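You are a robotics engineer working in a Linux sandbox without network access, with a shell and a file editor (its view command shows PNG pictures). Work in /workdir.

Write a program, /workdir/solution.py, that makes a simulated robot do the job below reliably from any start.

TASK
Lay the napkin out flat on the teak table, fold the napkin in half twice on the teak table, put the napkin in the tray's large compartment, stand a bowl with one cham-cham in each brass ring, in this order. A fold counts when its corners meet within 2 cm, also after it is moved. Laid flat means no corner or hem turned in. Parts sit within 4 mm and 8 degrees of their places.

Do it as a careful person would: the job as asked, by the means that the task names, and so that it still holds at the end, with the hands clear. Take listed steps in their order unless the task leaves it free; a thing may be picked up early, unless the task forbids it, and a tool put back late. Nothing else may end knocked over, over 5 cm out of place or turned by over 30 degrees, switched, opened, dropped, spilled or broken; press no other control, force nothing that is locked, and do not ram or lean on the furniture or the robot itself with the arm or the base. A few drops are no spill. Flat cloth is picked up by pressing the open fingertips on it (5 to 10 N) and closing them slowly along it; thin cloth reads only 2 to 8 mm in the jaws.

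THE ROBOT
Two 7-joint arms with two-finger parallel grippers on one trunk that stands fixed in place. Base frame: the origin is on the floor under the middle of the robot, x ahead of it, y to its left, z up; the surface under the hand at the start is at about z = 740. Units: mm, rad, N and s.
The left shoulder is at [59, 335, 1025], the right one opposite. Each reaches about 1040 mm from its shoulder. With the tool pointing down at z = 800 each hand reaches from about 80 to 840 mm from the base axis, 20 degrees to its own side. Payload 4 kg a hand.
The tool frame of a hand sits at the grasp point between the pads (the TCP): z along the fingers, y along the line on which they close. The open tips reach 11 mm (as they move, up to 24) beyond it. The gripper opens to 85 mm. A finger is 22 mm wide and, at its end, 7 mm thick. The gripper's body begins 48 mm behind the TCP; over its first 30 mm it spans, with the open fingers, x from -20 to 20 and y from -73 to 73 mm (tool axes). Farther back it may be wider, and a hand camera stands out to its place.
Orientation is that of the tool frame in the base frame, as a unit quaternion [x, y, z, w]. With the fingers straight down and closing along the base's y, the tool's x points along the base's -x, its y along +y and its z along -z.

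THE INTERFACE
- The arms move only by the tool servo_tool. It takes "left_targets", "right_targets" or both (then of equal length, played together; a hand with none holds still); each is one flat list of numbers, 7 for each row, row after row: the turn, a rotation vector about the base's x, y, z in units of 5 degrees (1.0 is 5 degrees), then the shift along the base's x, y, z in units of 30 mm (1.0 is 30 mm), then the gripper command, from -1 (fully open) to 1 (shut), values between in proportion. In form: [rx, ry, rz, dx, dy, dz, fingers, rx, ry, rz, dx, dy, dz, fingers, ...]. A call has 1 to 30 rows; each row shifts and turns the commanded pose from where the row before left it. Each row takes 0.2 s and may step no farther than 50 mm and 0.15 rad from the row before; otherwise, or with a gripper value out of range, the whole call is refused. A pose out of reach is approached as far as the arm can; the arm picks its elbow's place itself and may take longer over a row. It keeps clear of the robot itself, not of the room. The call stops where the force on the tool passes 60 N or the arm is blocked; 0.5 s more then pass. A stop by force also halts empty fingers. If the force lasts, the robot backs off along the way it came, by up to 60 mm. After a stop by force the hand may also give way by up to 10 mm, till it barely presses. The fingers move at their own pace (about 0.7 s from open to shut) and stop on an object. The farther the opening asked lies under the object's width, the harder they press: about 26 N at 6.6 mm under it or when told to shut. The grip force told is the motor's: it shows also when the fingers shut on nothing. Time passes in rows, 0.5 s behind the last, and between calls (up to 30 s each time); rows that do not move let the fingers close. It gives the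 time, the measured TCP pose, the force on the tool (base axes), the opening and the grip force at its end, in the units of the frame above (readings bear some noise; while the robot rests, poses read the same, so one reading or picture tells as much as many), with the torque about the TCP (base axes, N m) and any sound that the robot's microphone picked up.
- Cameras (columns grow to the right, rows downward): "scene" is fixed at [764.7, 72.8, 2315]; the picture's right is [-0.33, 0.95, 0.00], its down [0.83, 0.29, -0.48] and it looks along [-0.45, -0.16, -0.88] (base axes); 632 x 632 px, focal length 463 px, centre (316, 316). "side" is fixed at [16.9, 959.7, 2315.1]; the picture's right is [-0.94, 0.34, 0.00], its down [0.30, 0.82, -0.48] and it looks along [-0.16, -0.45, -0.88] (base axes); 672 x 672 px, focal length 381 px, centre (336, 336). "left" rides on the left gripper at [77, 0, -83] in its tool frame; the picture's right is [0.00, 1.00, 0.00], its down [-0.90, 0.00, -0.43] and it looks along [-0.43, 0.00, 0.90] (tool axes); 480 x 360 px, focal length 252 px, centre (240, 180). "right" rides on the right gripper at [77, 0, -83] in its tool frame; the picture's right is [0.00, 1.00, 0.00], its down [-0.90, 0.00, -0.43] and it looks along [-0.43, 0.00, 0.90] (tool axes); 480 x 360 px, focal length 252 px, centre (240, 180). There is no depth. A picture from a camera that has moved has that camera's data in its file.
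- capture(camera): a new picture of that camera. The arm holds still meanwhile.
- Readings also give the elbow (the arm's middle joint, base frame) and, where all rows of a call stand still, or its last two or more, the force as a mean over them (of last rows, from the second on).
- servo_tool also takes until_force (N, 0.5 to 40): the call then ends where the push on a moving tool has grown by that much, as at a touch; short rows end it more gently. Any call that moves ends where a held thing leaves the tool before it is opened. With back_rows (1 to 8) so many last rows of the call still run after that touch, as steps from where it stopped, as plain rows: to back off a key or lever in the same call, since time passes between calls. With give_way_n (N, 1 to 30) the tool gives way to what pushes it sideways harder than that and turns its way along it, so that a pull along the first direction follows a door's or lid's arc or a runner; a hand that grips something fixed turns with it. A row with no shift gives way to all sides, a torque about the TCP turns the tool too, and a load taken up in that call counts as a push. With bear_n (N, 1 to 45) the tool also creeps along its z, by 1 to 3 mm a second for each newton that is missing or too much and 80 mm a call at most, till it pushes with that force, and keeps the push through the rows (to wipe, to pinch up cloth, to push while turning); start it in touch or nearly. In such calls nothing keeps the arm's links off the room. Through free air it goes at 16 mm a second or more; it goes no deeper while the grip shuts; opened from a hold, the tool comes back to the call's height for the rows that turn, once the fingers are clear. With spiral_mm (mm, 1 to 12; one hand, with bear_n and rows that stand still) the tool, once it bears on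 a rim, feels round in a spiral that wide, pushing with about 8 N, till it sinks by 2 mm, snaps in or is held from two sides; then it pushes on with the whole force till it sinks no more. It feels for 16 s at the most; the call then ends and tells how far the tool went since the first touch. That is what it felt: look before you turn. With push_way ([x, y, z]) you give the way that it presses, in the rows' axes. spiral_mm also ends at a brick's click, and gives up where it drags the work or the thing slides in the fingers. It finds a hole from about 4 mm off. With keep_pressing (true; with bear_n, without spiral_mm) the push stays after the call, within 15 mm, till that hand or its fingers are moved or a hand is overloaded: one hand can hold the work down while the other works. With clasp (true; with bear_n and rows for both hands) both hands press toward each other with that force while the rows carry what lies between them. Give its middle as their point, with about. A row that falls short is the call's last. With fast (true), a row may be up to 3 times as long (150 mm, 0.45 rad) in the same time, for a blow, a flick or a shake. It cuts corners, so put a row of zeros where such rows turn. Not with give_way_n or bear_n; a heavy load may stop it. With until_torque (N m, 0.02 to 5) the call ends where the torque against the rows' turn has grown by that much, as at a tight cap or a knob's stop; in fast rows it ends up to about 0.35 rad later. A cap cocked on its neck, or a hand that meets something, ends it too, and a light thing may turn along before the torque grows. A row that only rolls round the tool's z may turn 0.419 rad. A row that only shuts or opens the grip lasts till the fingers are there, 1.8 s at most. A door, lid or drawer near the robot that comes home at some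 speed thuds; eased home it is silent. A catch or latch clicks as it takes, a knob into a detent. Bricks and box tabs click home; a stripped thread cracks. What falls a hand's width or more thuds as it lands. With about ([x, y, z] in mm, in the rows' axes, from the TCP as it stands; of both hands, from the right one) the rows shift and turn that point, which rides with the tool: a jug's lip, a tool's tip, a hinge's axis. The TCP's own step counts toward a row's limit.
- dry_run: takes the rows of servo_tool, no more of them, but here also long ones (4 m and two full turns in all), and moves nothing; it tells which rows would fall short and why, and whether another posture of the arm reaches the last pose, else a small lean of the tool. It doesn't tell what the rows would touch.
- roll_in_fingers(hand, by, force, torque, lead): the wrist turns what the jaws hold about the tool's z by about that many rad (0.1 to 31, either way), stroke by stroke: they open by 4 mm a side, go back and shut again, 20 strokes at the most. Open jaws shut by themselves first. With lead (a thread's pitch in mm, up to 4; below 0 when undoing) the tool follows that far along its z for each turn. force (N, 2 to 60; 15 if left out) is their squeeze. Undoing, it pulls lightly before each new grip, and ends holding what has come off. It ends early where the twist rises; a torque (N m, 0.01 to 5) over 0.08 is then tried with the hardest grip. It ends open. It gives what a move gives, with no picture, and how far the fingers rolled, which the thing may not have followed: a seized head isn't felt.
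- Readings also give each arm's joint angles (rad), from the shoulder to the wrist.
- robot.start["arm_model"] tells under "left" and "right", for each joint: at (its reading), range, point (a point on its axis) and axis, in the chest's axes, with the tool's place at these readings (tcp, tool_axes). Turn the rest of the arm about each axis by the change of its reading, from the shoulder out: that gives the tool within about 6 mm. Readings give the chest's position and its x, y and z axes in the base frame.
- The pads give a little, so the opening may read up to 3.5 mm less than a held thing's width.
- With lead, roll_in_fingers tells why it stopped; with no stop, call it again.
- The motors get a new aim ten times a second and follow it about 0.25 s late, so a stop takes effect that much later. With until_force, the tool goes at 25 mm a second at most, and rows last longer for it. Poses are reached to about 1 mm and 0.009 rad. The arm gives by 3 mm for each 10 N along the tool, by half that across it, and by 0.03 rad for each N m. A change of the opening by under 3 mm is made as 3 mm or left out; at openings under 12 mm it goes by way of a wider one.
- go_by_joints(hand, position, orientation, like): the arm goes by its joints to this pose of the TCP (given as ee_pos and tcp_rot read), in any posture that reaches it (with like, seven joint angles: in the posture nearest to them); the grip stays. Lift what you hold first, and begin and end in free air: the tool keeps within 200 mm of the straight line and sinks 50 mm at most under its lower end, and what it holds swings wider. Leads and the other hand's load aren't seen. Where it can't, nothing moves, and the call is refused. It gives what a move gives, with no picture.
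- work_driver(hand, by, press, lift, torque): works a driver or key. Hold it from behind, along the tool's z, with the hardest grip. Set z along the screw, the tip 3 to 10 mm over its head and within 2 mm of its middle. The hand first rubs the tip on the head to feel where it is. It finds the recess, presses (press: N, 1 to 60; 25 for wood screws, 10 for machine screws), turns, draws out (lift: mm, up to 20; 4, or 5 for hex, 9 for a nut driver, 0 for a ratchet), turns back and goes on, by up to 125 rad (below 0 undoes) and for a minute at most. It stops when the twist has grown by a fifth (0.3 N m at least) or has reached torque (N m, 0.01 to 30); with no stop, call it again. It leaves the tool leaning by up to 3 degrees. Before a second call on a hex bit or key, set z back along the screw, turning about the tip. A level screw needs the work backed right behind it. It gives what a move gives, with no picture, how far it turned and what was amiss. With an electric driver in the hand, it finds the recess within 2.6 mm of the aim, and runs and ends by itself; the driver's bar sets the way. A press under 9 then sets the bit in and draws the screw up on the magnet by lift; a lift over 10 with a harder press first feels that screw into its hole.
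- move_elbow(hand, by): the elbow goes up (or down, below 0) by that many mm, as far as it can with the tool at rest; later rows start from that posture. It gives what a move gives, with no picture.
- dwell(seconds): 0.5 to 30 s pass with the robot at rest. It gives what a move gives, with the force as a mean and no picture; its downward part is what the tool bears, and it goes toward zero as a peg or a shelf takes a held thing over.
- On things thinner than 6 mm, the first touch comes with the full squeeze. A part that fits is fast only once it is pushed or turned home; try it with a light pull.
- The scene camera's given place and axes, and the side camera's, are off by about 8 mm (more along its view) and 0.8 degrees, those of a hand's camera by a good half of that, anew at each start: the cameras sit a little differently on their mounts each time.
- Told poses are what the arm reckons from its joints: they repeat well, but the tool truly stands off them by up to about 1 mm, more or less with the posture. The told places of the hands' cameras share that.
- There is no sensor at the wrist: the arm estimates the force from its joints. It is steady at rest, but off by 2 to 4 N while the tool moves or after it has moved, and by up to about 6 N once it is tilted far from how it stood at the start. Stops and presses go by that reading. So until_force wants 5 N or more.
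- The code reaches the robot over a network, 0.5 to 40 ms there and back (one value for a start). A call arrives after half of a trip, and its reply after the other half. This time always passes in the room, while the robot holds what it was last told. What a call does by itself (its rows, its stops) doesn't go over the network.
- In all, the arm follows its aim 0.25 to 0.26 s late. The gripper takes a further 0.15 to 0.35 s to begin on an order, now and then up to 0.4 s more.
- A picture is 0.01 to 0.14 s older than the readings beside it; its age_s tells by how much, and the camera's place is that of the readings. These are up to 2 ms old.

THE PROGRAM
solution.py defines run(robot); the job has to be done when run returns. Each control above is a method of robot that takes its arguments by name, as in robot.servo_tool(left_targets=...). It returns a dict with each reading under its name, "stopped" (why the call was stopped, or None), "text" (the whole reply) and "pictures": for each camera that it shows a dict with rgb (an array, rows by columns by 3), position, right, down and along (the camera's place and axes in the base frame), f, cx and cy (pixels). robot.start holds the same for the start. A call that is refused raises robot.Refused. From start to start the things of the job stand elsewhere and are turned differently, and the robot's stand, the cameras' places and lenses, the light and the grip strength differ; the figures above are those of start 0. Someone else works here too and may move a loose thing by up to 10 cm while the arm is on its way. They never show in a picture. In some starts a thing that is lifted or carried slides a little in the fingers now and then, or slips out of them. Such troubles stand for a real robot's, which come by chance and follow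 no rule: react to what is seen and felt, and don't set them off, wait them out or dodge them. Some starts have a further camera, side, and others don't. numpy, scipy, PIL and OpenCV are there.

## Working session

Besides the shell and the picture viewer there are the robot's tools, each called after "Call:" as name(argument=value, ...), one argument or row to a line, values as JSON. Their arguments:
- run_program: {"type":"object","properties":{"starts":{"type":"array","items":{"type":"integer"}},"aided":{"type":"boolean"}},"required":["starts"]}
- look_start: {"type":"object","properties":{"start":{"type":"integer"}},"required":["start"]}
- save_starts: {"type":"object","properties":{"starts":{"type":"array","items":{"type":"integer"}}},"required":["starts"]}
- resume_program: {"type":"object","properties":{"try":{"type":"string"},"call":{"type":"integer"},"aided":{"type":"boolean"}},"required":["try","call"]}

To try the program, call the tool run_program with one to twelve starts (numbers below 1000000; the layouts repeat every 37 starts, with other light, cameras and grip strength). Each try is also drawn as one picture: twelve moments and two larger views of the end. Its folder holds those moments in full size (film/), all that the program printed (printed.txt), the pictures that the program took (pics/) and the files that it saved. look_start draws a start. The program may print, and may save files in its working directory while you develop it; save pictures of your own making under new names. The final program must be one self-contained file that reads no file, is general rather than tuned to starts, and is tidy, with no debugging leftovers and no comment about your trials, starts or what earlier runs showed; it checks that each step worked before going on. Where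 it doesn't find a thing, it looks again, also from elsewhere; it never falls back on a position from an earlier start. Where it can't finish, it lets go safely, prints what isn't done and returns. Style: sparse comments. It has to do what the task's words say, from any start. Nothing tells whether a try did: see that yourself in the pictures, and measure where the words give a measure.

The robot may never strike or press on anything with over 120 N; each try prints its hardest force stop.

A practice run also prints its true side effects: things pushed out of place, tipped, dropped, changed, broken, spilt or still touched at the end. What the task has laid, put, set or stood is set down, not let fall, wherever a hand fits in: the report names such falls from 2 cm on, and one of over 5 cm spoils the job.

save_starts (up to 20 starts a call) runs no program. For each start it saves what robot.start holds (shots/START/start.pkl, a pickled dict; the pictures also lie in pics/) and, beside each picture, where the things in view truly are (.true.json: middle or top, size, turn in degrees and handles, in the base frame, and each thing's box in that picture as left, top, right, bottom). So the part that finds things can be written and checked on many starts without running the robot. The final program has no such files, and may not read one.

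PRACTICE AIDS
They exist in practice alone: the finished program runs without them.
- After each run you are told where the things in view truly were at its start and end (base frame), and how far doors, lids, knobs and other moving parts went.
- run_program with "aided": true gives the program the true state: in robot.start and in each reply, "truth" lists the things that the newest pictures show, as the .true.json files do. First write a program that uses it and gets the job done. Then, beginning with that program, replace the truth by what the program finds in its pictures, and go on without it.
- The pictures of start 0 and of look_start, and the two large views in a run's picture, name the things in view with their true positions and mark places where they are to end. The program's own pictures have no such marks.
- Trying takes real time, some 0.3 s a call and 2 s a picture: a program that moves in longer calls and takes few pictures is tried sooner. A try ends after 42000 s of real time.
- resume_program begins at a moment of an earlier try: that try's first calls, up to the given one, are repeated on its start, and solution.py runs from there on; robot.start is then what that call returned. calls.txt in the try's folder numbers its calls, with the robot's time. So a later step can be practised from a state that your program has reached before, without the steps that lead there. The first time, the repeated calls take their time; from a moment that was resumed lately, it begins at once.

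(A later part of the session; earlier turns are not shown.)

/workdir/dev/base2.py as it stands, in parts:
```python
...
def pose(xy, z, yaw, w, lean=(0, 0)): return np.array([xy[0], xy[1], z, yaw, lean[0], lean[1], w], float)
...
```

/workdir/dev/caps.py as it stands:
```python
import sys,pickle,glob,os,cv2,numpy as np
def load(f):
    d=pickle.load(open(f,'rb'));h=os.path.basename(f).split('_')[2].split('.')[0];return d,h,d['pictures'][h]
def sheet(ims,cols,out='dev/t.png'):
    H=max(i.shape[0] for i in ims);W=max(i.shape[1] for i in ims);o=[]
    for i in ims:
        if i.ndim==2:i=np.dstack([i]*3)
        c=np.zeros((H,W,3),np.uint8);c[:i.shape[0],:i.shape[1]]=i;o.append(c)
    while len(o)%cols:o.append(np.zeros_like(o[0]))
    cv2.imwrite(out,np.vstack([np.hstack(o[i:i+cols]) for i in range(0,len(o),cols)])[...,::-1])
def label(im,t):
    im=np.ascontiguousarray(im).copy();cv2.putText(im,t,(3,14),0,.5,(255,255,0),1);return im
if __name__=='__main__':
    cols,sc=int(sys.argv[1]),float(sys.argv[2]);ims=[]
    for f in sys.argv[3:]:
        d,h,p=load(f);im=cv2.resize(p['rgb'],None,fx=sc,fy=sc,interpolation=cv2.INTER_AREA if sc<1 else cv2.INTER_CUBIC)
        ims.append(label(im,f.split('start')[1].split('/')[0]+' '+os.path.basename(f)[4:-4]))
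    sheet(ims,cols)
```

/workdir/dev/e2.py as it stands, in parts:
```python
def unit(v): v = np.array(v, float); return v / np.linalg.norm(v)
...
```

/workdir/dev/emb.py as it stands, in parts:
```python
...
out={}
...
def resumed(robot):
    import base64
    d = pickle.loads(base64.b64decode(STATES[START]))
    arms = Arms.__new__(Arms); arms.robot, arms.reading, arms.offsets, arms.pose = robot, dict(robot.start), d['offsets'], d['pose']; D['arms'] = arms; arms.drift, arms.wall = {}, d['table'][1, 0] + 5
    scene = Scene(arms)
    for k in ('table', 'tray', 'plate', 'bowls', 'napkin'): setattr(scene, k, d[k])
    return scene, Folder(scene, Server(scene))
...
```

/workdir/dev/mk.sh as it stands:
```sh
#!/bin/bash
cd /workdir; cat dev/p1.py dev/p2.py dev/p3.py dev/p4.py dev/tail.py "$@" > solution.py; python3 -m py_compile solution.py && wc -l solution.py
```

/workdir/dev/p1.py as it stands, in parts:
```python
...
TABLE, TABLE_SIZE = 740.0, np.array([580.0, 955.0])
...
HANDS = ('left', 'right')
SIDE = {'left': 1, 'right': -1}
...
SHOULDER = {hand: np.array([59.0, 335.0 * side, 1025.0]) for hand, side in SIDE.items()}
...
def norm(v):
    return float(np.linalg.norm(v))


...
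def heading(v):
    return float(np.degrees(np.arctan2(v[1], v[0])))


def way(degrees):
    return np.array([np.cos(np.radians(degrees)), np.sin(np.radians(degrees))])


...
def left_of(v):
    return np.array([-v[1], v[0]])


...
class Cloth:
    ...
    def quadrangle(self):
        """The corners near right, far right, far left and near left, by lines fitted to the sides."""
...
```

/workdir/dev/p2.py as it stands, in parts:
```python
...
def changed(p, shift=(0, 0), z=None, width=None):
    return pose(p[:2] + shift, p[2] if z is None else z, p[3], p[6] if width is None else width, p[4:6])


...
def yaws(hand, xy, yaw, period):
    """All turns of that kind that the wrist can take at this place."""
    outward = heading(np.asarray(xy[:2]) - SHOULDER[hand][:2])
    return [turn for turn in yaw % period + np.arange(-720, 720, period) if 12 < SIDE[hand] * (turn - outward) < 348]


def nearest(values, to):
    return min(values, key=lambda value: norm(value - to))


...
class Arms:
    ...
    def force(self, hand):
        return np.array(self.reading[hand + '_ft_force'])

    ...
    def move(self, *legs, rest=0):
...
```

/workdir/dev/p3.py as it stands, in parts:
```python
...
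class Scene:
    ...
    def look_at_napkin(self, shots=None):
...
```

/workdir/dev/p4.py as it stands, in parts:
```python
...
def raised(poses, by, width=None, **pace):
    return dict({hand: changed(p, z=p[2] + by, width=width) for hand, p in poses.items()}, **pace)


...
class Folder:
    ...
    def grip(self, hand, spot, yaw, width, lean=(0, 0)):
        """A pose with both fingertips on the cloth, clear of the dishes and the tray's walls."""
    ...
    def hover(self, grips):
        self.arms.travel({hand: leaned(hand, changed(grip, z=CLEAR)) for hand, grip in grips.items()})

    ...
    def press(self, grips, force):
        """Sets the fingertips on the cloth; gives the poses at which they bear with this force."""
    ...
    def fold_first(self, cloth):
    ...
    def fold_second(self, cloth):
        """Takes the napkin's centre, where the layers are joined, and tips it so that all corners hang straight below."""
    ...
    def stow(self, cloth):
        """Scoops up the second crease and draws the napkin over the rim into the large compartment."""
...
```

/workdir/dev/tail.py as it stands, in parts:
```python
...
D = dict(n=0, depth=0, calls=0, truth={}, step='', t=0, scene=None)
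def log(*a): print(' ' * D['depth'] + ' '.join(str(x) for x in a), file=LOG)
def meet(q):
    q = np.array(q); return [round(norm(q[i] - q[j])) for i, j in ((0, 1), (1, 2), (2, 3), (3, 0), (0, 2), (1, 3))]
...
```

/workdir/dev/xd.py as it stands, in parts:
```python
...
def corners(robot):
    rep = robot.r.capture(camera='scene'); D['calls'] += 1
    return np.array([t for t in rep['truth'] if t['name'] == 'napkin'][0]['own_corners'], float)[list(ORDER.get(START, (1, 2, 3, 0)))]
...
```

View /workdir/dev/t.png

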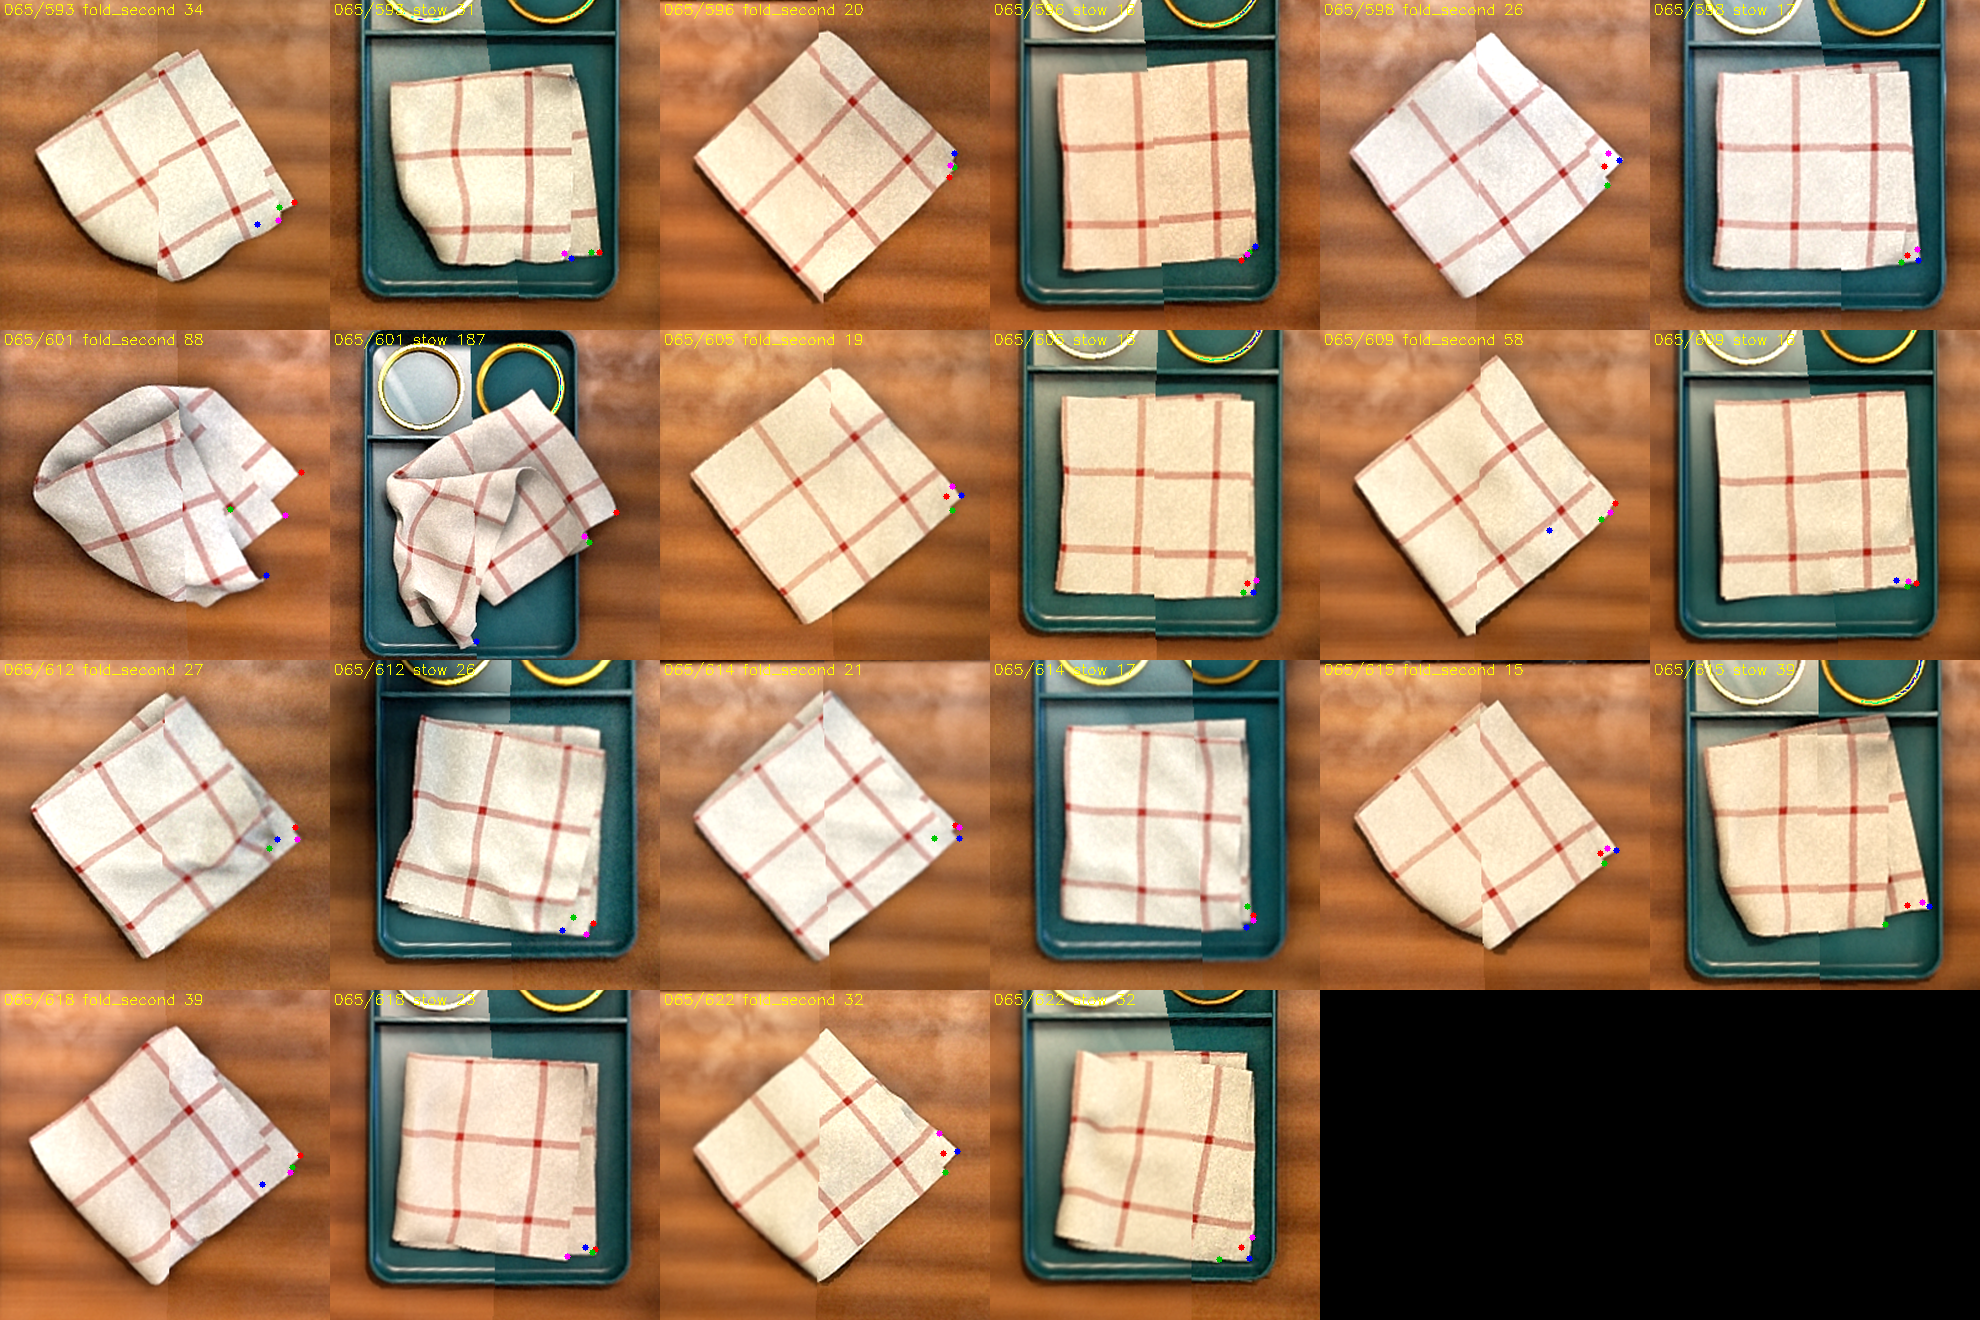

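```bash
cd /workdir && for s in 593 596 598 601 605 609 612 614 615 618 622; do echo $s; grep '= TRUE \[\[' runs/065_start$s/log.txt | uniq | tail -4 | cut -c8-200; done; python3 dev/f2.py 4 480 '^(fold_first)$' 'runs/065*'
```

```text
593
[[423, 160, 741], [421, -154, 741], [738, -157, 743], [733, 145, 750]] 1.0 750.0 meet [314, 317, 302, 310, 447, 432]
[[607, 152, 741], [601, -165, 742], [605, -167, 746], [606, 138, 750]] 0.5 755.0 meet [317, 6, 305, 17, 319, 303]
[[557, 64, 741], [561, 52, 741], [575, 34, 741], [572, 51, 750]] 0.25 769.0 meet [13, 23, 19, 22, 35, 14]
[[708, -209, 745], [708, -216, 745], [713, -232, 745], [709, -238, 757]] 0.24 769.0 meet [7, 17, 14, 31, 24, 25]
596
[[638, -240, 741], [640, 68, 742], [339, 82, 741], [324, -227, 741]] 0.98 752.0 meet [308, 301, 309, 314, 439, 432]
[[517, -228, 741], [504, 84, 742], [493, 94, 741], [513, -217, 741]] 0.5 756.0 meet [312, 15, 312, 12, 323, 301]
[[431, 7, 741], [423, 11, 745], [411, 11, 741], [421, 8, 741]] 0.26 761.0 meet [10, 13, 10, 10, 20, 5]
[[608, -274, 745], [602, -267, 749], [597, -262, 745], [603, -269, 745]] 0.26 762.0 meet [10, 8, 9, 7, 16, 5]
598
[[697, -314, 741], [692, -8, 741], [380, 3, 741], [380, -312, 741]] 0.99 747.0 meet [306, 312, 315, 317, 448, 436]
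[[566, -317, 742], [554, -6, 741], [550, 7, 741], [563, -312, 741]] 0.51 756.0 meet [311, 14, 319, 6, 324, 306]
[[482, -101, 741], [497, -98, 741], [477, -88, 741], [471, -97, 741]] 0.27 769.0 meet [15, 22, 11, 12, 14, 26]
[[650, -375, 745], [656, -380, 746], [654, -366, 745], [645, -367, 745]] 0.27 760.0 meet [8, 14, 9, 9, 10, 17]
601
[[300, -118, 741], [614, -105, 741], [614, 201, 741], [302, 198, 741]] 1.0 750.0 meet [314, 306, 312, 316, 448, 435]
[[470, -123, 741], [473, -112, 741], [491, 199, 741], [486, 194, 741]] 0.51 756.0 meet [11, 312, 7, 317, 323, 306]
[[374, 104, 741], [404, 46, 741], [458, 76, 745], [409, 91, 741]] 0.27 774.0 meet [65, 62, 51, 37, 89, 45]
[[402, -109, 757], [432, -135, 768], [529, -247, 746], [426, -140, 772]] 0.34 780.0 meet [41, 150, 151, 42, 188, 9]
605
[[725, 116, 741], [734, 421, 741], [420, 443, 741], [419, 128, 741]] 0.98 750.0 meet [305, 315, 315, 306, 447, 430]
[[607, 129, 742], [591, 440, 741], [587, 450, 741], [601, 133, 741]] 0.5 756.0 meet [311, 11, 317, 7, 322, 307]
[[526, 351, 741], [537, 356, 745], [525, 363, 741], [518, 356, 741]] 0.26 765.0 meet [13, 14, 10, 9, 12, 19]
[[701, 77, 745], [709, 74, 750], [709, 82, 745], [699, 84, 745]] 0.27 760.0 meet [10, 9, 10, 7, 9, 15]
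609
[[416, 138, 741], [417, -177, 741], [728, -163, 757], [729, 134, 741]] 0.97 757.0 meet [315, 312, 297, 313, 434, 441]
[[592, 141, 741], [601, -175, 742], [599, -169, 759], [595, 135, 741]] 0.51 759.0 meet [316, 18, 305, 7, 311, 310]
[[534, 63, 741], [547, 52, 741], [556, 9, 741], [541, 59, 741]] 0.26 760.0 meet [17, 44, 52, 8, 58, 9]
[[698, -213, 746], [701, -220, 746], [696, -229, 745], [697, -219, 747]] 0.26 761.0 meet [8, 10, 10, 6, 16, 4]
612
[[303, -283, 741], [616, -276, 741], [614, 28, 741], [305, 34, 741]] 0.99 750.0 meet [313, 304, 309, 317, 440, 439]
[[486, -286, 741], [488, -277, 741], [493, 31, 744], [494, 34, 741]] 0.51 756.0 meet [9, 308, 4, 320, 317, 311]
[[407, -33, 741], [424, -54, 741], [417, -48, 755], [417, -31, 741]] 0.27 768.0 meet [27, 17, 22, 10, 23, 24]
[[514, -329, 745], [509, -345, 745], [520, -354, 752], [523, -335, 747]] 0.27 765.0 meet [17, 16, 20, 11, 27, 17]
614
[[466, -304, 741], [778, -302, 741], [786, 6, 741], [476, 12, 741]] 0.99 746.0 meet [312, 308, 310, 316, 446, 436]
[[644, -316, 741], [645, -307, 742], [653, 6, 741], [651, 3, 741]] 0.5 756.0 meet [9, 313, 4, 319, 322, 310]
[[568, -81, 741], [579, -98, 741], [579, -78, 741], [570, -78, 741]] 0.27 763.0 meet [20, 20, 9, 4, 11, 22]
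[[759, -375, 745], [752, -380, 745], [769, -381, 746], [763, -375, 746]] 0.27 761.0 meet [9, 17, 8, 4, 12, 12]
615
[[732, 29, 741], [724, 336, 741], [413, 343, 741], [418, 31, 741]] 0.98 746.0 meet [307, 311, 312, 314, 448, 432]
[[609, 38, 741], [596, 350, 742], [595, 360, 741], [604, 43, 741]] 0.5 756.0 meet [312, 10, 317, 7, 322, 307]
[[540, 257, 741], [548, 260, 747], [537, 270, 743], [536, 262, 742]] 0.26 769.0 meet [10, 15, 8, 6, 13, 13]
[[683, -24, 745], [699, -42, 750], [684, -6, 750], [681, -11, 747]] 0.27 768.0 meet [25, 39, 7, 13, 19, 36]
618
[[302, 138, 741], [303, -178, 741], [613, -174, 741], [616, 131, 741]] 0.98 749.0 meet [316, 310, 305, 314, 441, 440]
[[468, 155, 741], [487, -163, 741], [487, -162, 742], [477, 146, 742]] 0.5 756.0 meet [319, 1, 308, 13, 318, 309]
[[404, 56, 741], [414, 49, 742], [428, 25, 741], [418, 48, 744]] 0.26 766.0 meet [12, 28, 25, 16, 39, 5]
[[516, -223, 747], [518, -225, 746], [514, -231, 745], [521, -246, 751]] 0.26 765.0 meet [3, 7, 18, 24, 8, 22]
622
[[730, -284, 741], [735, 21, 742], [425, 43, 741], [417, -270, 741]] 0.99 746.0 meet [305, 311, 313, 313, 447, 431]
[[607, -273, 742], [599, 38, 744], [598, 48, 741], [601, -268, 741]] 0.5 755.0 meet [311, 10, 316, 8, 321, 306]
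[[520, -38, 741], [536, -36, 742], [519, -26, 741], [504, -41, 741]] 0.25 762.0 meet [16, 20, 21, 16, 12, 32]
[[718, -324, 745], [728, -342, 747], [727, -318, 745], [710, -315, 745]] 0.26 767.0 meet [21, 24, 17, 12, 11, 33]
```

View /workdir/dev/t.png

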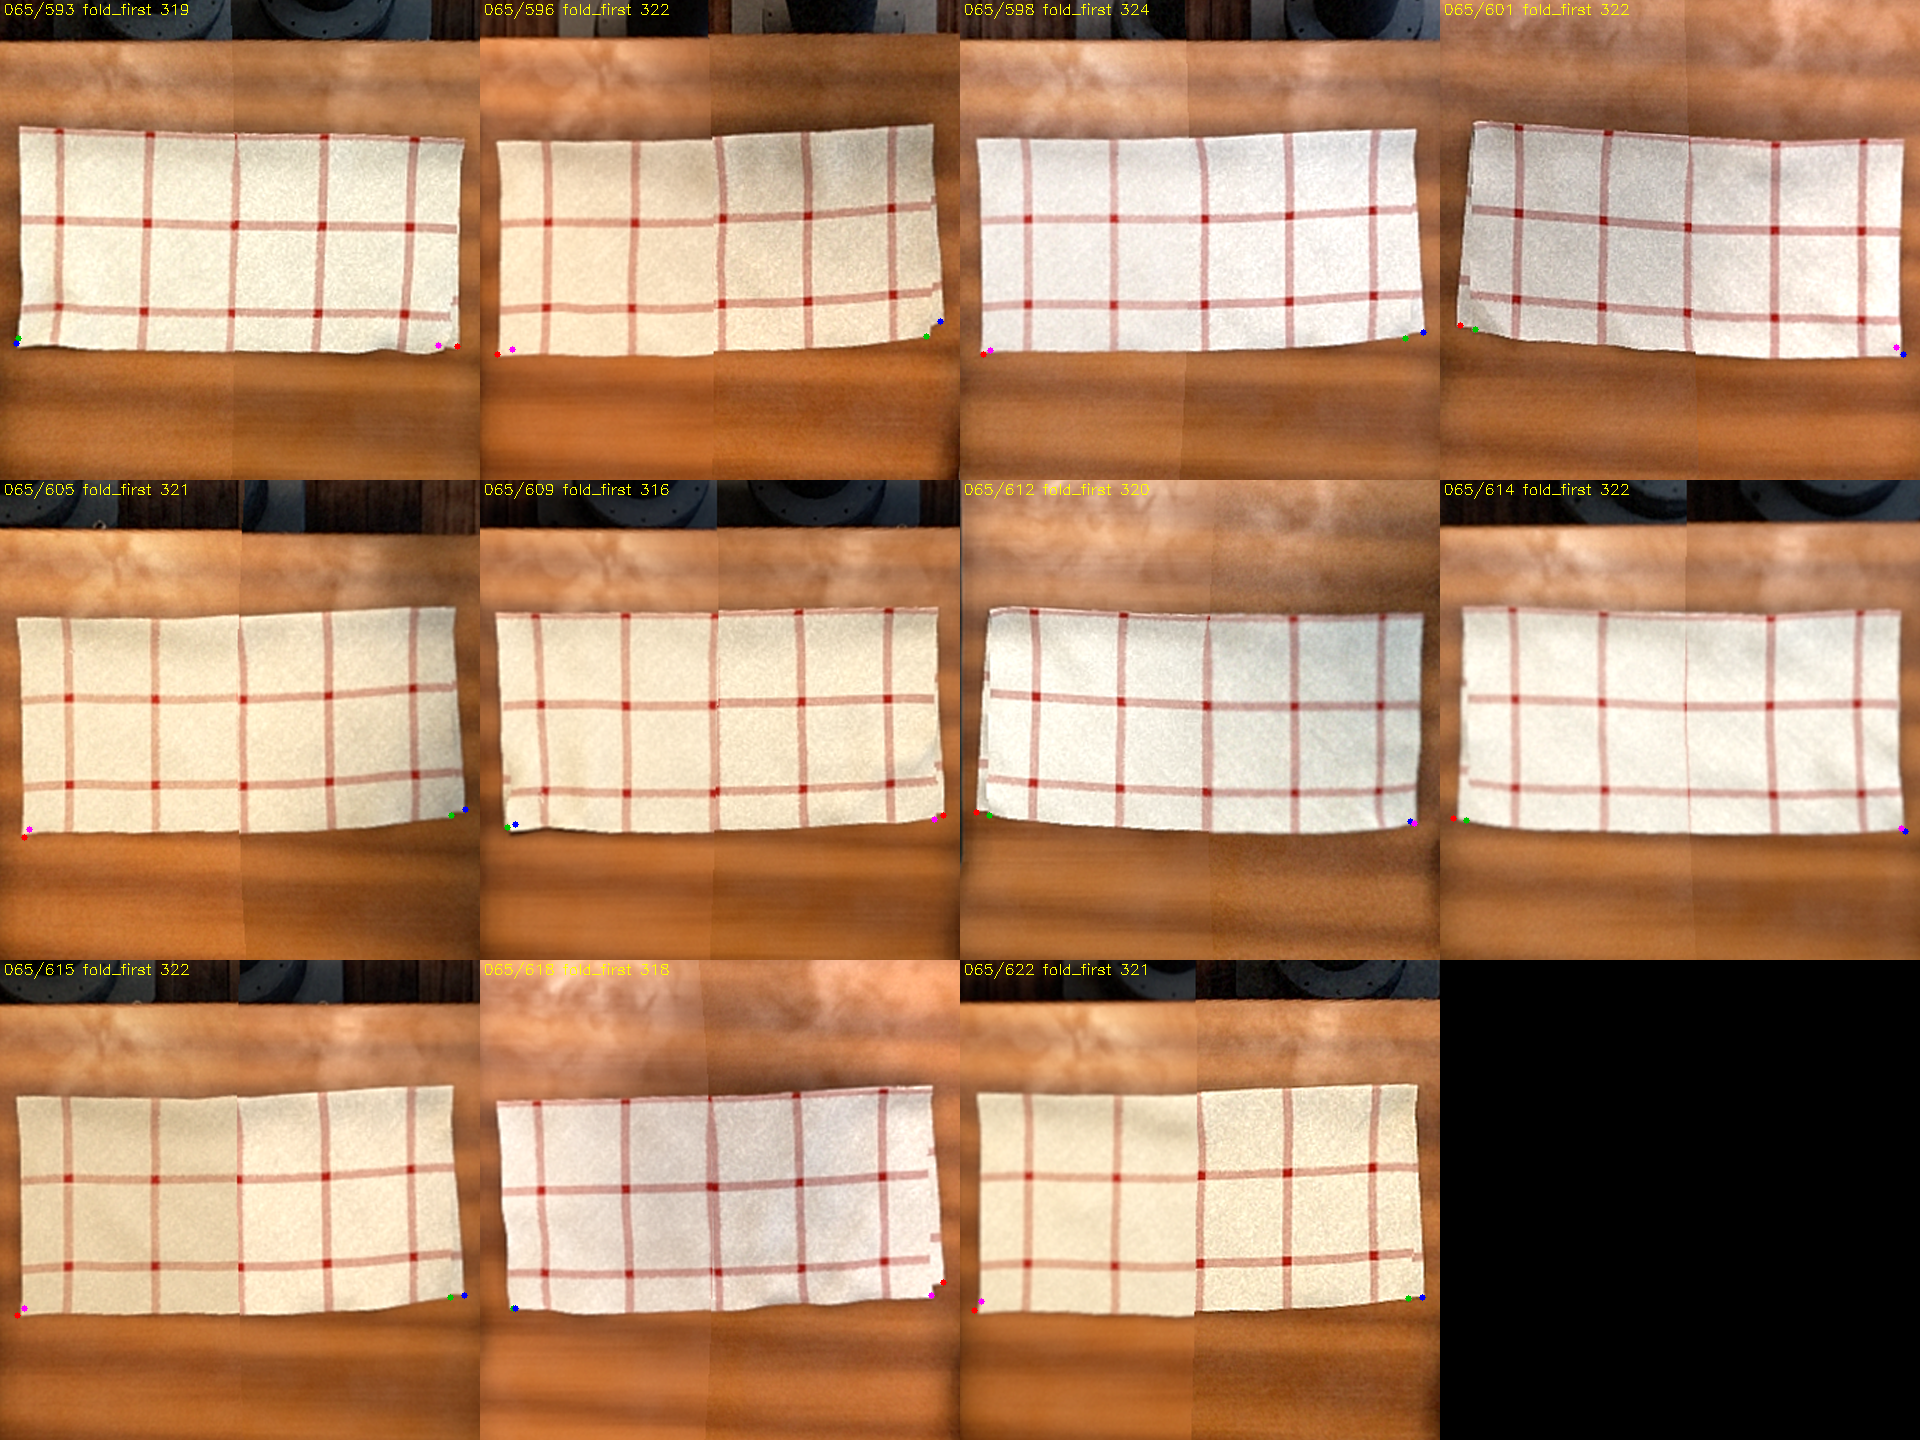

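```bash
cd /workdir && cat dev/xd.py dev/x19.py dev/emb.py; cut -c1-600 dev/states.py; ls runs/065_start622/state* runs/065_start618/state* runs/065_start605/state*; cat dev/off.py; nproc; df -h /workdir | tail -1
```

```text
ORDER = {562: (1, 2, 3, 0), 558: (1, 2, 3, 0), 566: (1, 2, 3, 0), 564: (2, 3, 0, 1), 557: (3, 0, 1, 2), 580: (0, 1, 2, 3), 567: (2, 3, 0, 1)}
def corners(robot):
    rep = robot.r.capture(camera='scene'); D['calls'] += 1
    return np.array([t for t in rep['truth'] if t['name'] == 'napkin'][0]['own_corners'], float)[list(ORDER.get(START, (1, 2, 3, 0)))]
def tell(robot, what, C, before=None):
    K = corners(robot); m = K[1:3, :2].mean(0); u = unit(m - C)
    s = f"{what}: max {max(meet(K))} rad {((K[:, :2] - m) @ u).round()} tan {((K[:, :2] - m) @ left_of(u)).round()} z {(K[:, 2] - 740).round()} K {m.round()}"
    if before is not None: s += f" moved tan {((K - before)[:, :2] @ left_of(u)).round()} rad {((K - before)[:, :2] @ u).round()}"
    log('RESULT', s); print(s)
    return K
def centre_of(cloth, K):
    m = K[1:3, :2].mean(0); far = cloth.outline[np.argmax(np.linalg.norm(cloth.outline - m, axis=1))]
    return far
def dress(f, robot, C, K, inset=40, force=4, width=0, gain=1.0, toward=0):
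    arms = f.arms; tip, goal = K[0, :2], K[1:3, :2].mean(0)
    u = unit(tip - C); turn = gain * wrapped(heading(goal - C) - heading(u))
    spot = tip - inset * u + toward * np.sign(turn) * left_of(u)
    hand = min(HANDS, key=lambda hand: abs(norm(spot - SHOULDER[hand][:2]) - 480))
    yaw = nearest(yaws(hand, spot, heading(u) + (0 if width else 90), 180), 180 * SIDE[hand])
    g = changed(f.grip(hand, spot, yaw, width), z=None); g[2] += 3
    f.hover({hand: g}); arms.look(hand)
    p = f.press({hand: g}, force)[hand]; log('press z', p[2] - TABLE)
    spin = np.array([way(turn), way(turn + 90)])
    q = pose(C + (p[:2] - C) @ spin, p[2], p[3] + turn, p[6], p[4:6])
    arms.move({hand: p}, {hand: q, 'step': 4}, rest=1)
    K1 = tell(robot, f'  slid {turn:.1f} deg', C, K)
    arms.move({hand: changed(q, z=q[2] + 12), 'step': 6}, {hand: changed(q, z=q[2] + 40)})
    return tell(robot, f'dressed i{inset} F{force} w{width}', C, K)
def settle(f, cloth, robot, by=70, lift=36):
    arms = f.arms
    corners = cloth.quadrangle()
    corners = np.roll(corners, -np.argmax([unit(corners[k - 3] - corners[k]) @ way(25) for k in range(4)]), 0)
    crease = unit(corners[1] - corners[0])
    spot = corners[:2].mean(0) - 8 * crease + 12 * left_of(crease)
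    end = np.array([spot[0] + 20, max(f.scene.tray[1, 1] + 55, spot[1] - by)])
    hand = min(HANDS, key=lambda hand: max(norm(place - SHOULDER[hand][:2]) for place in (spot, end)))
    grips = {hand: f.grip(hand, spot, heading(crease) + 180 * SIDE[hand], 40) + (0, 0, 0.5, 0, *(7 * left_of(crease)), 0)}
    f.hover(grips)
    f.pinch(grips, {hand: left_of(crease)})
    tell(robot, '  scooped', corners[0])
    hold = by_corners(0, [hand]); f.scene.napkin = end + (0, 70)
    arms.move(hold.at(end + (0, 30), lift, step=12), hold.at(end, 14, step=10))
    tell(robot, '  dragged', end - (70, 0))
    arms.move(dict(hold.at(end - (0, 10), 14, 24), rows=2), {}, {}, hold.at(end - (0, 24), 20, 24, step=8), hold.at(end - (0, 30), 26, 24, step=8), hold.at(end - (0, 30), 70, 24))
def hung(robot, what, hand):
    K = corners(robot); p = D['arms'].pose[hand]
    s = f"{what}: max {max(meet(K))} x {(K[:, 0] - p[0]).round()} y {(K[:, 1] - p[1]).round()} z {(K[:, 2] - p[2]).round()} w {D['arms'].width(hand)}"
    log('RESULT', s); print(s)
def fold2(f, cloth, robot, inset=14, lean=45, pitch=42, hanging=200, brush=80, W=PINCH, shift=60):
    arms = f.arms
    near_right, far_right, far_left, near_left = cloth.quadrangle()
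    out = left_of(unit(near_right + far_right - far_left - near_left))
    spot, end = (near_right + near_left) / 2 + inset * out, np.array([f.front + 100, f.scene.tray[1, 1] + 72])
    options = []
    for hand in HANDS:
        with contextlib.suppress(Trouble):
            grip = f.grip(hand, spot, heading(out) + 180 * SIDE[hand], W, lean * out)
            tipped = pose(spot + shift * out, 0, grip[3], 0, grip[4:6] - pitch * out)
            moves = f.folding(Hold({hand: tipped}), -heading(out), end, way(-90), hanging, brush)
            options.append((-abs(spot[1] - SHOULDER[hand][1]), hand, grip, moves))
    _, hand, grip, moves = min(options, key=lambda option: option[0])
    f.hover({hand: grip})
    grip = f.centred(hand, grip); print(hand, grip)
    f.pinch({hand: grip}); hung(robot, 'pinched', hand); arms.look(hand)
    f.scene.napkin = end + (0, 80)
    arms.move(*moves[0][:3]); hung(robot, 'hung', hand)
    arms.move(*moves[0][3:]); tell(robot, 'laid', end)
    arms.move(*moves[1]); tell(robot, 'free', end - (0, 15))
    D['last'] = 'fold2'
def trial(robot):
    scene, f = resumed(robot)
    V = RUN - 62; D['tag'] = f' V{V}'
    cloth = scene.look_at_napkin()
    fold2(f, cloth, robot, **[dict(inset=14, lean=45, pitch=42), dict(inset=12, lean=28, pitch=38), dict(inset=4, lean=8, pitch=30, hanging=205)][V])
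    cloth = scene.look_at_napkin()
# usage: emb.py state.pkl... -> dev/states.py  (states as literals, keyed by (start, call))
import sys,pickle,base64,re
out={}
for f in sys.argv[1:]:
    s=int(f.split('start')[1].split('/')[0]);out[s]=base64.b64encode(open(f,'rb').read()).decode()
open('/workdir/dev/states.py','w').write('STATES = '+repr(out)+'''
def resumed(robot):
    import base64
    d = pickle.loads(base64.b64decode(STATES[START]))
    arms = Arms.__new__(Arms); arms.robot, arms.reading, arms.offsets, arms.pose = robot, dict(robot.start), d['offsets'], d['pose']; D['arms'] = arms; arms.drift, arms.wall = {}, d['table'][1, 0] + 5
    scene = Scene(arms)
    for k in ('table', 'tray', 'plate', 'bowls', 'napkin'): setattr(scene, k, d[k])
    return scene, Folder(scene, Server(scene))
def side_pose(hand, at, direction, distance=300, lean=60):
    d = way(direction); p = pose((0, 0), 0, nearest([direction + 180 + k * 360 for k in (-1, 0, 1)], 180 * SIDE[hand]), OPEN, lean * d)
    tcp, turn = tool_frame(p)
    p[:3] = at - turn.apply(CAMERA_AT + distance * np.array([-0.174, 0, 0.985])) - tcp
    return p
''')
STATES = {562: 'gASVTAMAAAAAAAB9lCiMB29mZnNldHOUfZQojARsZWZ0lIwWbnVtcHkuX2NvcmUubXVsdGlhcnJheZSMDF9yZWNvbnN0cnVjdJSTlIwFbnVtcHmUjAduZGFycmF5lJOUSwCFlEMBYpSHlFKUKEsBSwOFlGgHjAVkdHlwZZSTlIwCZjiUiYiHlFKUKEsDjAE8lE5OTkr/////Sv////9LAHSUYolDGGTrw/h8EAPAk6G3EzhcAkCHo+bPdsMEQJR0lGJoBIwGc2NhbGFylJOUaBNDCEXd3mTg1lI/lIaUUpSGlIwFcmlnaHSUaAZoCUsAhZRoC4eUUpQoSwFLA4WUaBOJQxgwcpJnYaEMQHW1HK79IvG/uHHF9zM4HUCUdJRiaBloE0MIVkRmngUAWD+UhpRSlIaUdYwEcG9zZZR9lChoA2gGaAlLAIWUaAuHlFKUKEsBSweFlGgTiUM4AAAAAAAAeUCSa7XCZXFiQHEZL7iLbo5AAAAAAACAVkAJc9m/rw/GvAAAAAAAACTAAAAAAABAVUCUdJRiaB5oBmgJSwCFlGgLh5RSlChLAUsHhZRoE4lDOAAA
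def resumed(robot):
    import base64
    d = pickle.loads(base64.b64decode(STATES[START]))
    arms = Arms.__new__(Arms); arms.robot, arms.reading, arms.offsets, arms.pose = robot, dict(robot.start), d['offsets'], d['pose']; D['arms'] = arms; arms.drift, arms.wall = {}, d['table'][1, 0] + 5
    scene = Scene(arms)
    for k in ('table', 'tray', 'plate', 'bowls', 'napkin'): setattr(scene, k, d[k])
    return scene, Folder(scene, Server(scene))
def side_pose(hand, at, direction, distance=300, lean=60):
    d = way(direction); p = pose((0, 0), 0, nearest([direction + 180 + k * 360 for k in (-1, 0, 1)], 180 * SIDE[hand]), OPEN, lean * d)
    tcp, turn = tool_frame(p)
    p[:3] = at - turn.apply(CAMERA_AT + distance * np.array([-0.174, 0, 0.985])) - tcp
    return p
runs/065_start605/state_15_spread.pkl
runs/065_start605/state_36_fold_first.pkl
runs/065_start605/state_51_fold_second.pkl
runs/065_start605/state_67_stow.pkl
runs/065_start605/state_79_serve.pkl
runs/065_start618/state_113_stow.pkl
runs/065_start618/state_128_serve.pkl
runs/065_start618/state_14_spread.pkl
runs/065_start618/state_40_spread.pkl
runs/065_start618/state_59_spread.pkl
runs/065_start618/state_80_fold_first.pkl
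runs/065_start618/state_97_fold_second.pkl
runs/065_start622/state_22_spread.pkl
runs/065_start622/state_43_fold_first.pkl
runs/065_start622/state_58_fold_second.pkl
runs/065_start622/state_77_stow.pkl
runs/065_start622/state_89_serve.pkl
import sys;sys.path.insert(0,'/workdir/dev')
from vt import *
for p in ('p2','p3','p4'): exec(open(f'/workdir/dev/{p}.py').read())
def folder(run):
    d=pickle.load(open(sorted(glob.glob(run+'/state_*.pkl'))[0],'rb'));sc=Scene(None)
    for k in ('table','tray','plate','bowls','napkin'): setattr(sc,k,d[k])
    return Folder(sc,None)
2
/dev/vda        252G  4.4G   77G   6% /
```

```bash
cd /workdir
python3 dev/emb.py runs/065_start622/state_43_fold_first.pkl runs/065_start605/state_36_fold_first.pkl
sed -i 's/^ORDER = {/ORDER = {622: (1, 2, 3, 0), /' dev/xd.py
cat > dev/x21.py <<'E'
def flat(robot, what):
    rep = robot.r.capture(camera='scene'); D['calls'] += 1
    t = [t for t in rep['truth'] if t['name'] == 'napkin'][0]
    s = f"{what}: {meet(t['own_corners'])} top {t['top_z']} z {[int(c[2] - 740) for c in t['own_corners']]}"
    log('RESULT', s); print(s)
def draw(f, robot, a, b, by, force, inset=16):
    arms = f.arms; along = unit(a[0] - b[0])
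    spots = {'left': a[0] + inset * a[1], 'right': b[0] + inset * b[1]}
    starts = {h: f.grip(h, spots[h], nearest(yaws(h, spots[h], heading(along) - 90, 180), 180 * SIDE[h]), 0) for h in HANDS}
    f.hover(starts)
    pressed = f.press(starts, force)
    arms.move(pressed, rest=2); base = {h: arms.force(h) for h in HANDS}; out = []
    for k in (1, 2, 3):
        ends = {h: changed(pressed[h], SIDE[h] * by * k / 3 * along) for h in HANDS}
        arms.move(dict(ends, step=3), rest=2)
        out.append([(round(float(SIDE[h] * (base[h] - arms.force(h))[:2] @ along), 1), round(float(arms.force(h)[2]), 1)) for h in HANDS])
    print('  forces', out); flat(robot, '  held')
    arms.move(raised(ends, 6, step=3), raised(ends, 30, step=15))
    flat(robot, f'drawn {by} mm {force} N')
def report(robot, what, o):
    K = corners(robot); m = K[1:3, :2].mean(0)
    v, u = way(o), way(o - 90)
    s = f"{what}: max {max(meet(K))} v {((K[:, :2] - m) @ v).round()} u {((K[:, :2] - m) @ u).round()} z {(K[:, 2] - 740).round()}"
    log('RESULT', s); print(s)
def strip(robot):
    K = corners(robot); print('strip A-B', (K[0] - K[1])[1::-1], 'D-C', (K[3] - K[2])[1::-1] * (-1, 1), 'top', norm(K[0] - K[3]).__round__(), 'bottom', norm(K[1] - K[2]).__round__())
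def trial(robot):
    scene, f = resumed(robot)
    flat(robot, 'start')
    def tips():
        cloth = scene.look_at_napkin(); q = cloth.quadrangle(); c = q.mean(0)
        t = [min(cloth.corners, key=lambda tip: norm(tip.place - k)).place for k in q]
        print('  seen far', round(norm(t[1] - t[2])), 'near', round(norm(t[0] - t[3])), 'NR-FL', round(norm(t[0] - t[2])), 'FR-NL', round(norm(t[1] - t[3])))
        return cloth, [(k, unit(c - k)) for k in t]
    cloth, t = tips()
    draw(f, robot, t[2], t[1], 9, 6, 20)
    cloth, t = tips()
    draw(f, robot, t[2], t[0], 9, 6, 20)
    cloth, t = tips()
    draw(f, robot, t[2], t[1], 12, 12, 22)
    cloth, t = tips()
    f.fold_first(cloth); cloth = scene.look_at_napkin(); strip(robot)
    f.fold_second(cloth); cloth = scene.look_at_napkin(); report(robot, 'fold 2', 135)
    f.stow(cloth); cloth = scene.look_at_napkin(); report(robot, 'stow', 90)
E
dev/mk.sh dev/states.py dev/xd.py dev/x21.py
```

```text
1558 solution.py
```

Call:
resume_program(
  try="065_start622",
  call=43,
  aided=true,
)

```text
start 622: the program ran to its end; ended at 219 s after 90 calls; force stops 0; side effects: none; picture: runs/066_start622/film.png
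truly, at the start (base frame, mm): napkin middle [558.0, -102.0, 766.0], its own corners [[633.0, -180.0, 741.0], [635.0, -70.0, 741.0], [579.0, -7.0, 741.0], [438.0, -149.0, 741.0]], 27% lying open; teak table top [683.0, -92.0, 740.0], turned 90.0 degrees; tray's large compartment top [634.0, -400.0, 744.0], turned 90.0 degrees; steel katori bowl middle [554.0, 305.0, 754.0], turned 81.0 degrees; coconut cham-cham middle [672.0, 129.0, 755.0], turned -147.0 degrees; steel katori bowl middle [478.0, 102.0, 754.0], turned 159.0 degrees; coconut cham-cham middle [702.0, 83.0, 755.0], turned -147.0 degrees; sweets plate middle [687.0, 106.0, 748.0], turned 123.0 degrees; teal tray middle [583.0, -400.0, 749.0], turned -90.0 degrees
truly, at the end (base frame, mm): napkin middle [636.0, -388.0, 747.0], its own corners [[710.0, -318.0, 745.0], [713.0, -318.0, 749.0], [709.0, -307.0, 746.0], [702.0, -308.0, 745.0]], 27% lying open; teak table top [683.0, -92.0, 740.0], turned 90.0 degrees; tray's large compartment top [634.0, -400.0, 744.0], turned 90.0 degrees; steel katori bowl middle [554.0, 305.0, 754.0], turned 81.0 degrees; coconut cham-cham middle [672.0, 155.0, 755.0], turned -147.0 degrees; steel katori bowl middle [478.0, 102.0, 754.0], turned 159.0 degrees; coconut cham-cham middle [702.0, 110.0, 755.0], turned -147.0 degrees; teal tray middle [583.0, -400.0, 749.0], turned -90.0 degrees; sweets plate middle [687.0, 133.0, 748.0], turned 123.0 degrees
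start: [305, 311, 313, 313, 447, 431] top 746.0 z [1, 2, 1, 1]
  seen far 302 near 310 NR-FL 427 FR-NL 445
  forces [[(1.1, 3.7), (1.5, 4.1)], [(1.1, 3.2), (2.0, 4.1)], [(1.9, 2.7), (2.4, 4.5)]]
  held: [316, 310, 311, 314, 451, 434] top 746.0 z [0, 1, 1, 1]
drawn 9 mm 6 N: [313, 312, 310, 311, 449, 432] top 746.0 z [1, 2, 1, 1]
  seen far 310 near 310 NR-FL 428 FR-NL 448
  forces [[(0.6, 4.0), (1.6, 5.5)], [(1.0, 4.6), (1.2, 5.6)], [(0.6, 4.0), (0.7, 5.8)]]
  held: [317, 319, 316, 317, 448, 450] top 744.0 z [1, 1, 1, 1]
drawn 9 mm 6 N: [317, 317, 313, 315, 447, 446] top 746.0 z [1, 2, 1, 1]
  seen far 315 near 313 NR-FL 445 FR-NL 447
  forces [[(2.0, 6.1), (2.5, 8.4)], [(4.4, 5.8), (5.5, 8.0)], [(6.7, 5.1), (6.4, 8.8)]]
  held: [319, 317, 312, 313, 449, 442] top 747.0 z [0, 1, 1, 1]
drawn 12 mm 12 N: [312, 316, 312, 312, 447, 439] top 746.0 z [1, 2, 1, 1]
  seen far 312 near 312 NR-FL 438 FR-NL 449
strip A-B [-10.   5.] D-C [2. 5.] top 310 bottom 318
fold 2: max 24 v [-16.   2.  -2. -16.] u [15.  5. -5.  7.] z [3. 1. 1. 1.]
stow: max 15 v [-10.   1.  -1. -10.] u [ 8.  4. -4.  4.] z [9. 6. 5. 5.]
```

```bash
cd /workdir
ls runs/066_start622/state*; python3 dev/emb.py runs/066_start622/state_*_stow.pkl
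cat >> dev/xd.py <<'E'
def report(robot, what, v, before=None):
    K = corners(robot); m = K[1:3, :2].mean(0); u = -left_of(v)
    s = f"{what}: max {max(meet(K))} v {((K[:, :2] - m) @ v).round()} u {((K[:, :2] - m) @ u).round()} z {(K[:, 2] - 740).round()}"
    if before is not None: s += f" moved v {((K - before)[:, :2] @ v).round()} u {((K - before)[:, :2] @ u).round()}"
    log('RESULT', s); print(s.replace('. ', ' ').replace('.]', ']'))
    return K
def frame(cloth, toward=25):
    c = cloth.quadrangle()
    c = np.roll(c, -np.argmax([unit(c[k - 3] - c[k]) @ way(toward) for k in range(4)]), 0)
    u = unit(c[1] - c[0] + c[2] - c[3])
    return c, u, left_of(u)
E
cat > dev/x22.py <<'E'
def wipe(f, robot, c, u, v, height, K, inside=14, side=25, length=120):
    arms = f.arms
    spot = c[1] - side * u + inside * v
    hand = min(HANDS, key=lambda hand: norm(spot - SHOULDER[hand][:2]))
    yaw = nearest(yaws(hand, spot, heading(u), 180), 180 * SIDE[hand])
    g = changed(f.grip(hand, spot, yaw, 0), z=TABLE + height)
    if norm(arms.pose[hand][:2] - spot) > 200 or arms.pose[hand][6] > 1: f.hover({hand: g})
    arms.move({hand: changed(arms.pose[hand], z=TABLE + 45)}, {hand: changed(g, z=TABLE + 45)}, rest=2)
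    arms.move({hand: g, 'step': 10}, rest=1); F = arms.force(hand)
    K1 = report(robot, f'  down {height} F{F[2]}', v, K)
    arms.move({hand: changed(g, length * v), 'step': 12}, {hand: changed(g, (length + 10) * v, z=TABLE + 40)})
    return report(robot, f'wiped {height}', v, K1)
def trial(robot):
    scene, f = resumed(robot)
    cloth = scene.look_at_napkin(); c, u, v = frame(cloth)
    K = report(robot, 'start', v)
    for height in (15, 11, 8, 6, 4.5):
        K1 = wipe(f, robot, c, u, v, height, K)
        c = c + (K1 - K)[1:3, :2].mean(0) * 0.7; K = K1
    D['last'] = 'wiped'
    cloth = scene.look_at_napkin()
E
dev/mk.sh dev/states.py dev/xd.py dev/x22.py
```

```text
runs/066_start622/state_46_fold_first.pkl
runs/066_start622/state_62_fold_second.pkl
runs/066_start622/state_77_stow.pkl
1546 solution.py
```

```bash
cd /workdir && wc -l runs/066_start622/calls.txt; head -3 runs/066_start622/calls.txt | cut -c1-150; tail -16 runs/066_start622/calls.txt | cut -c1-110; grep -n -B7 -A2 '^> stow' runs/066_start622/log.txt | cut -c1-120
```

```text
133 runs/066_start622/calls.txt
1 3.6 s servo_tool
2 3.6 s capture
3 3.6 s capture
118 192.8 s capture
119 192.8 s capture
120 193.3 s capture
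121 197.5 s servo_tool
122 198.8 s servo_tool
123 200.3 s servo_tool
124 202.7 s servo_tool
125 203.6 s servo_tool
126 204.5 s servo_tool
127 210.0 s servo_tool
128 212.7 s servo_tool
129 213.4 s servo_tool
130 218.5 s servo_tool
131 218.5 s capture
132 218.5 s capture
133 218.8 s capture
98- #73 servo 189.7 l [ 518.  -259.3  862.3] F[-0.1  0.2 -1.2] w24.1/0.0 r [ 300.6 -620.6 1041.3] F[-1.1 -0.4  0.9] w84.
99- #74 servo 192.8 l [521.1  17.8 984.8] F[ 0.8 -0.5  1. ] w85.1/0.0 r [ 521.2 -295.8  984.7] F[-2.   0.   1.5] w85.1/0
100- #75 cap_013_left_look_at_napkin.pkl
101- #76 cap_014_right_look_at_napkin.pkl
102-= cloth [ 519.4 -139.3] area 0.262 True flat False rect [159.6 169.9] quad [[512, -252], [631, -149], [517, -21], [4
103-= TRUE [[523, -42, 741], [529, -36, 743], [509, -31, 741], [505, -40, 741]] 0.27 765.0 meet [9, 21, 10, 18, 18, 24]
104-RESULT fold 2: max 24 v [-16.   2.  -2. -16.] u [15.  5. -5.  7.] z [3. 1. 1. 1.]
105:> stow
106- #78 servo 197.5 l [ 300.7  619.7 1041.8] F[ 0.2 -1.6  0.7] w85.1/0.1 r [ 558.8 -199.3  862.6] F[-0.7  0.   0. ] w39
107- > pinch {'right': array([ 557.3, -196.4,  741.9, -139.1,   -4.6,    5.3,   40. ])} {'right': array([-0.7,  0.8])}
```

Call:
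resume_program(
  try="066_start622",
  call=120,
  aided=true,
)

```text
start 622: the program ran to its end; ended at 235 s after 34 calls; force stops 0; side effects: none; picture: runs/067_start622/film.png
truly, at the start (base frame, mm): napkin middle [558.0, -102.0, 766.0], its own corners [[633.0, -180.0, 741.0], [635.0, -70.0, 741.0], [579.0, -7.0, 741.0], [438.0, -149.0, 741.0]], 27% lying open; teak table top [683.0, -92.0, 740.0], turned 90.0 degrees; tray's large compartment top [634.0, -400.0, 744.0], turned 90.0 degrees; steel katori bowl middle [554.0, 305.0, 754.0], turned 81.0 degrees; coconut cham-cham middle [672.0, 129.0, 755.0], turned -147.0 degrees; steel katori bowl middle [478.0, 102.0, 754.0], turned 159.0 degrees; coconut cham-cham middle [702.0, 83.0, 755.0], turned -147.0 degrees; sweets plate middle [687.0, 106.0, 748.0], turned 123.0 degrees; teal tray middle [583.0, -400.0, 749.0], turned -90.0 degrees
truly, at the end (base frame, mm): napkin middle [499.0, -132.0, 745.0], its own corners [[483.0, -34.0, 741.0], [477.0, -29.0, 744.0], [467.0, -26.0, 741.0], [466.0, -35.0, 741.0]], 26% lying open; teak table top [683.0, -92.0, 740.0], turned 90.0 degrees; tray's large compartment top [634.0, -400.0, 744.0], turned 90.0 degrees; steel katori bowl middle [554.0, 305.0, 754.0], turned 81.0 degrees; coconut cham-cham middle [672.0, 155.0, 755.0], turned -147.0 degrees; steel katori bowl middle [478.0, 102.0, 754.0], turned 159.0 degrees; coconut cham-cham middle [702.0, 110.0, 755.0], turned -147.0 degrees; teal tray middle [583.0, -400.0, 749.0], turned -90.0 degrees; sweets plate middle [687.0, 133.0, 748.0], turned 123.0 degrees
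start: max 24 v [-16   2  -2 -16] u [15  5 -5  7] z [3 1 1 1]
  down 15 F0.7: max 24 v [-16   2  -2 -16] u [15  5 -5  7] z [3 1 1 1] moved v [0 0 0 0] u [0 0 0 0]
wiped 15: max 24 v [-16   2  -2 -16] u [15  5 -5  7] z [3 1 1 1] moved v [0 0 0 0] u [0 0 0 0]
  down 11 F0.7: max 24 v [-16   2  -2 -16] u [15  5 -5  7] z [3 1 1 1] moved v [0 0 0 0] u [0 0 0 0]
wiped 11: max 24 v [-16   2  -2 -16] u [15  5 -5  7] z [3 1 1 1] moved v [0 0 0 0] u [0 0 0 0]
  down 8 F0.4: max 24 v [-16   2  -2 -16] u [15  5 -5  7] z [3 1 1 1] moved v [0 0 0 0] u [0 0 0 0]
wiped 8: max 24 v [-16   2  -2 -16] u [15  5 -5  7] z [3 1 1 1] moved v [0 0 0 0] u [0 0 0 0]
  down 6 F0.2: max 24 v [-16   2  -2 -16] u [15  5 -5  7] z [3 1 1 1] moved v [0 0 0 0] u [0 0 0 0]
wiped 6: max 24 v [-16   2  -2 -16] u [15  5 -5  7] z [3 1 1 1] moved v [0 0 0 0] u [0 0 0 0]
  down 4.5 F0.8: max 24 v [-16   2  -2 -16] u [15  5 -5  7] z [3 1 1 1] moved v [0 0 0 0] u [0 0 0 0]
wiped 4.5: max 18 v [ -6   3  -3 -14] u [ 9  4 -4  9] z [4 1 1 1] moved v [42 33 31 34] u [-32 -26 -24 -23]
```

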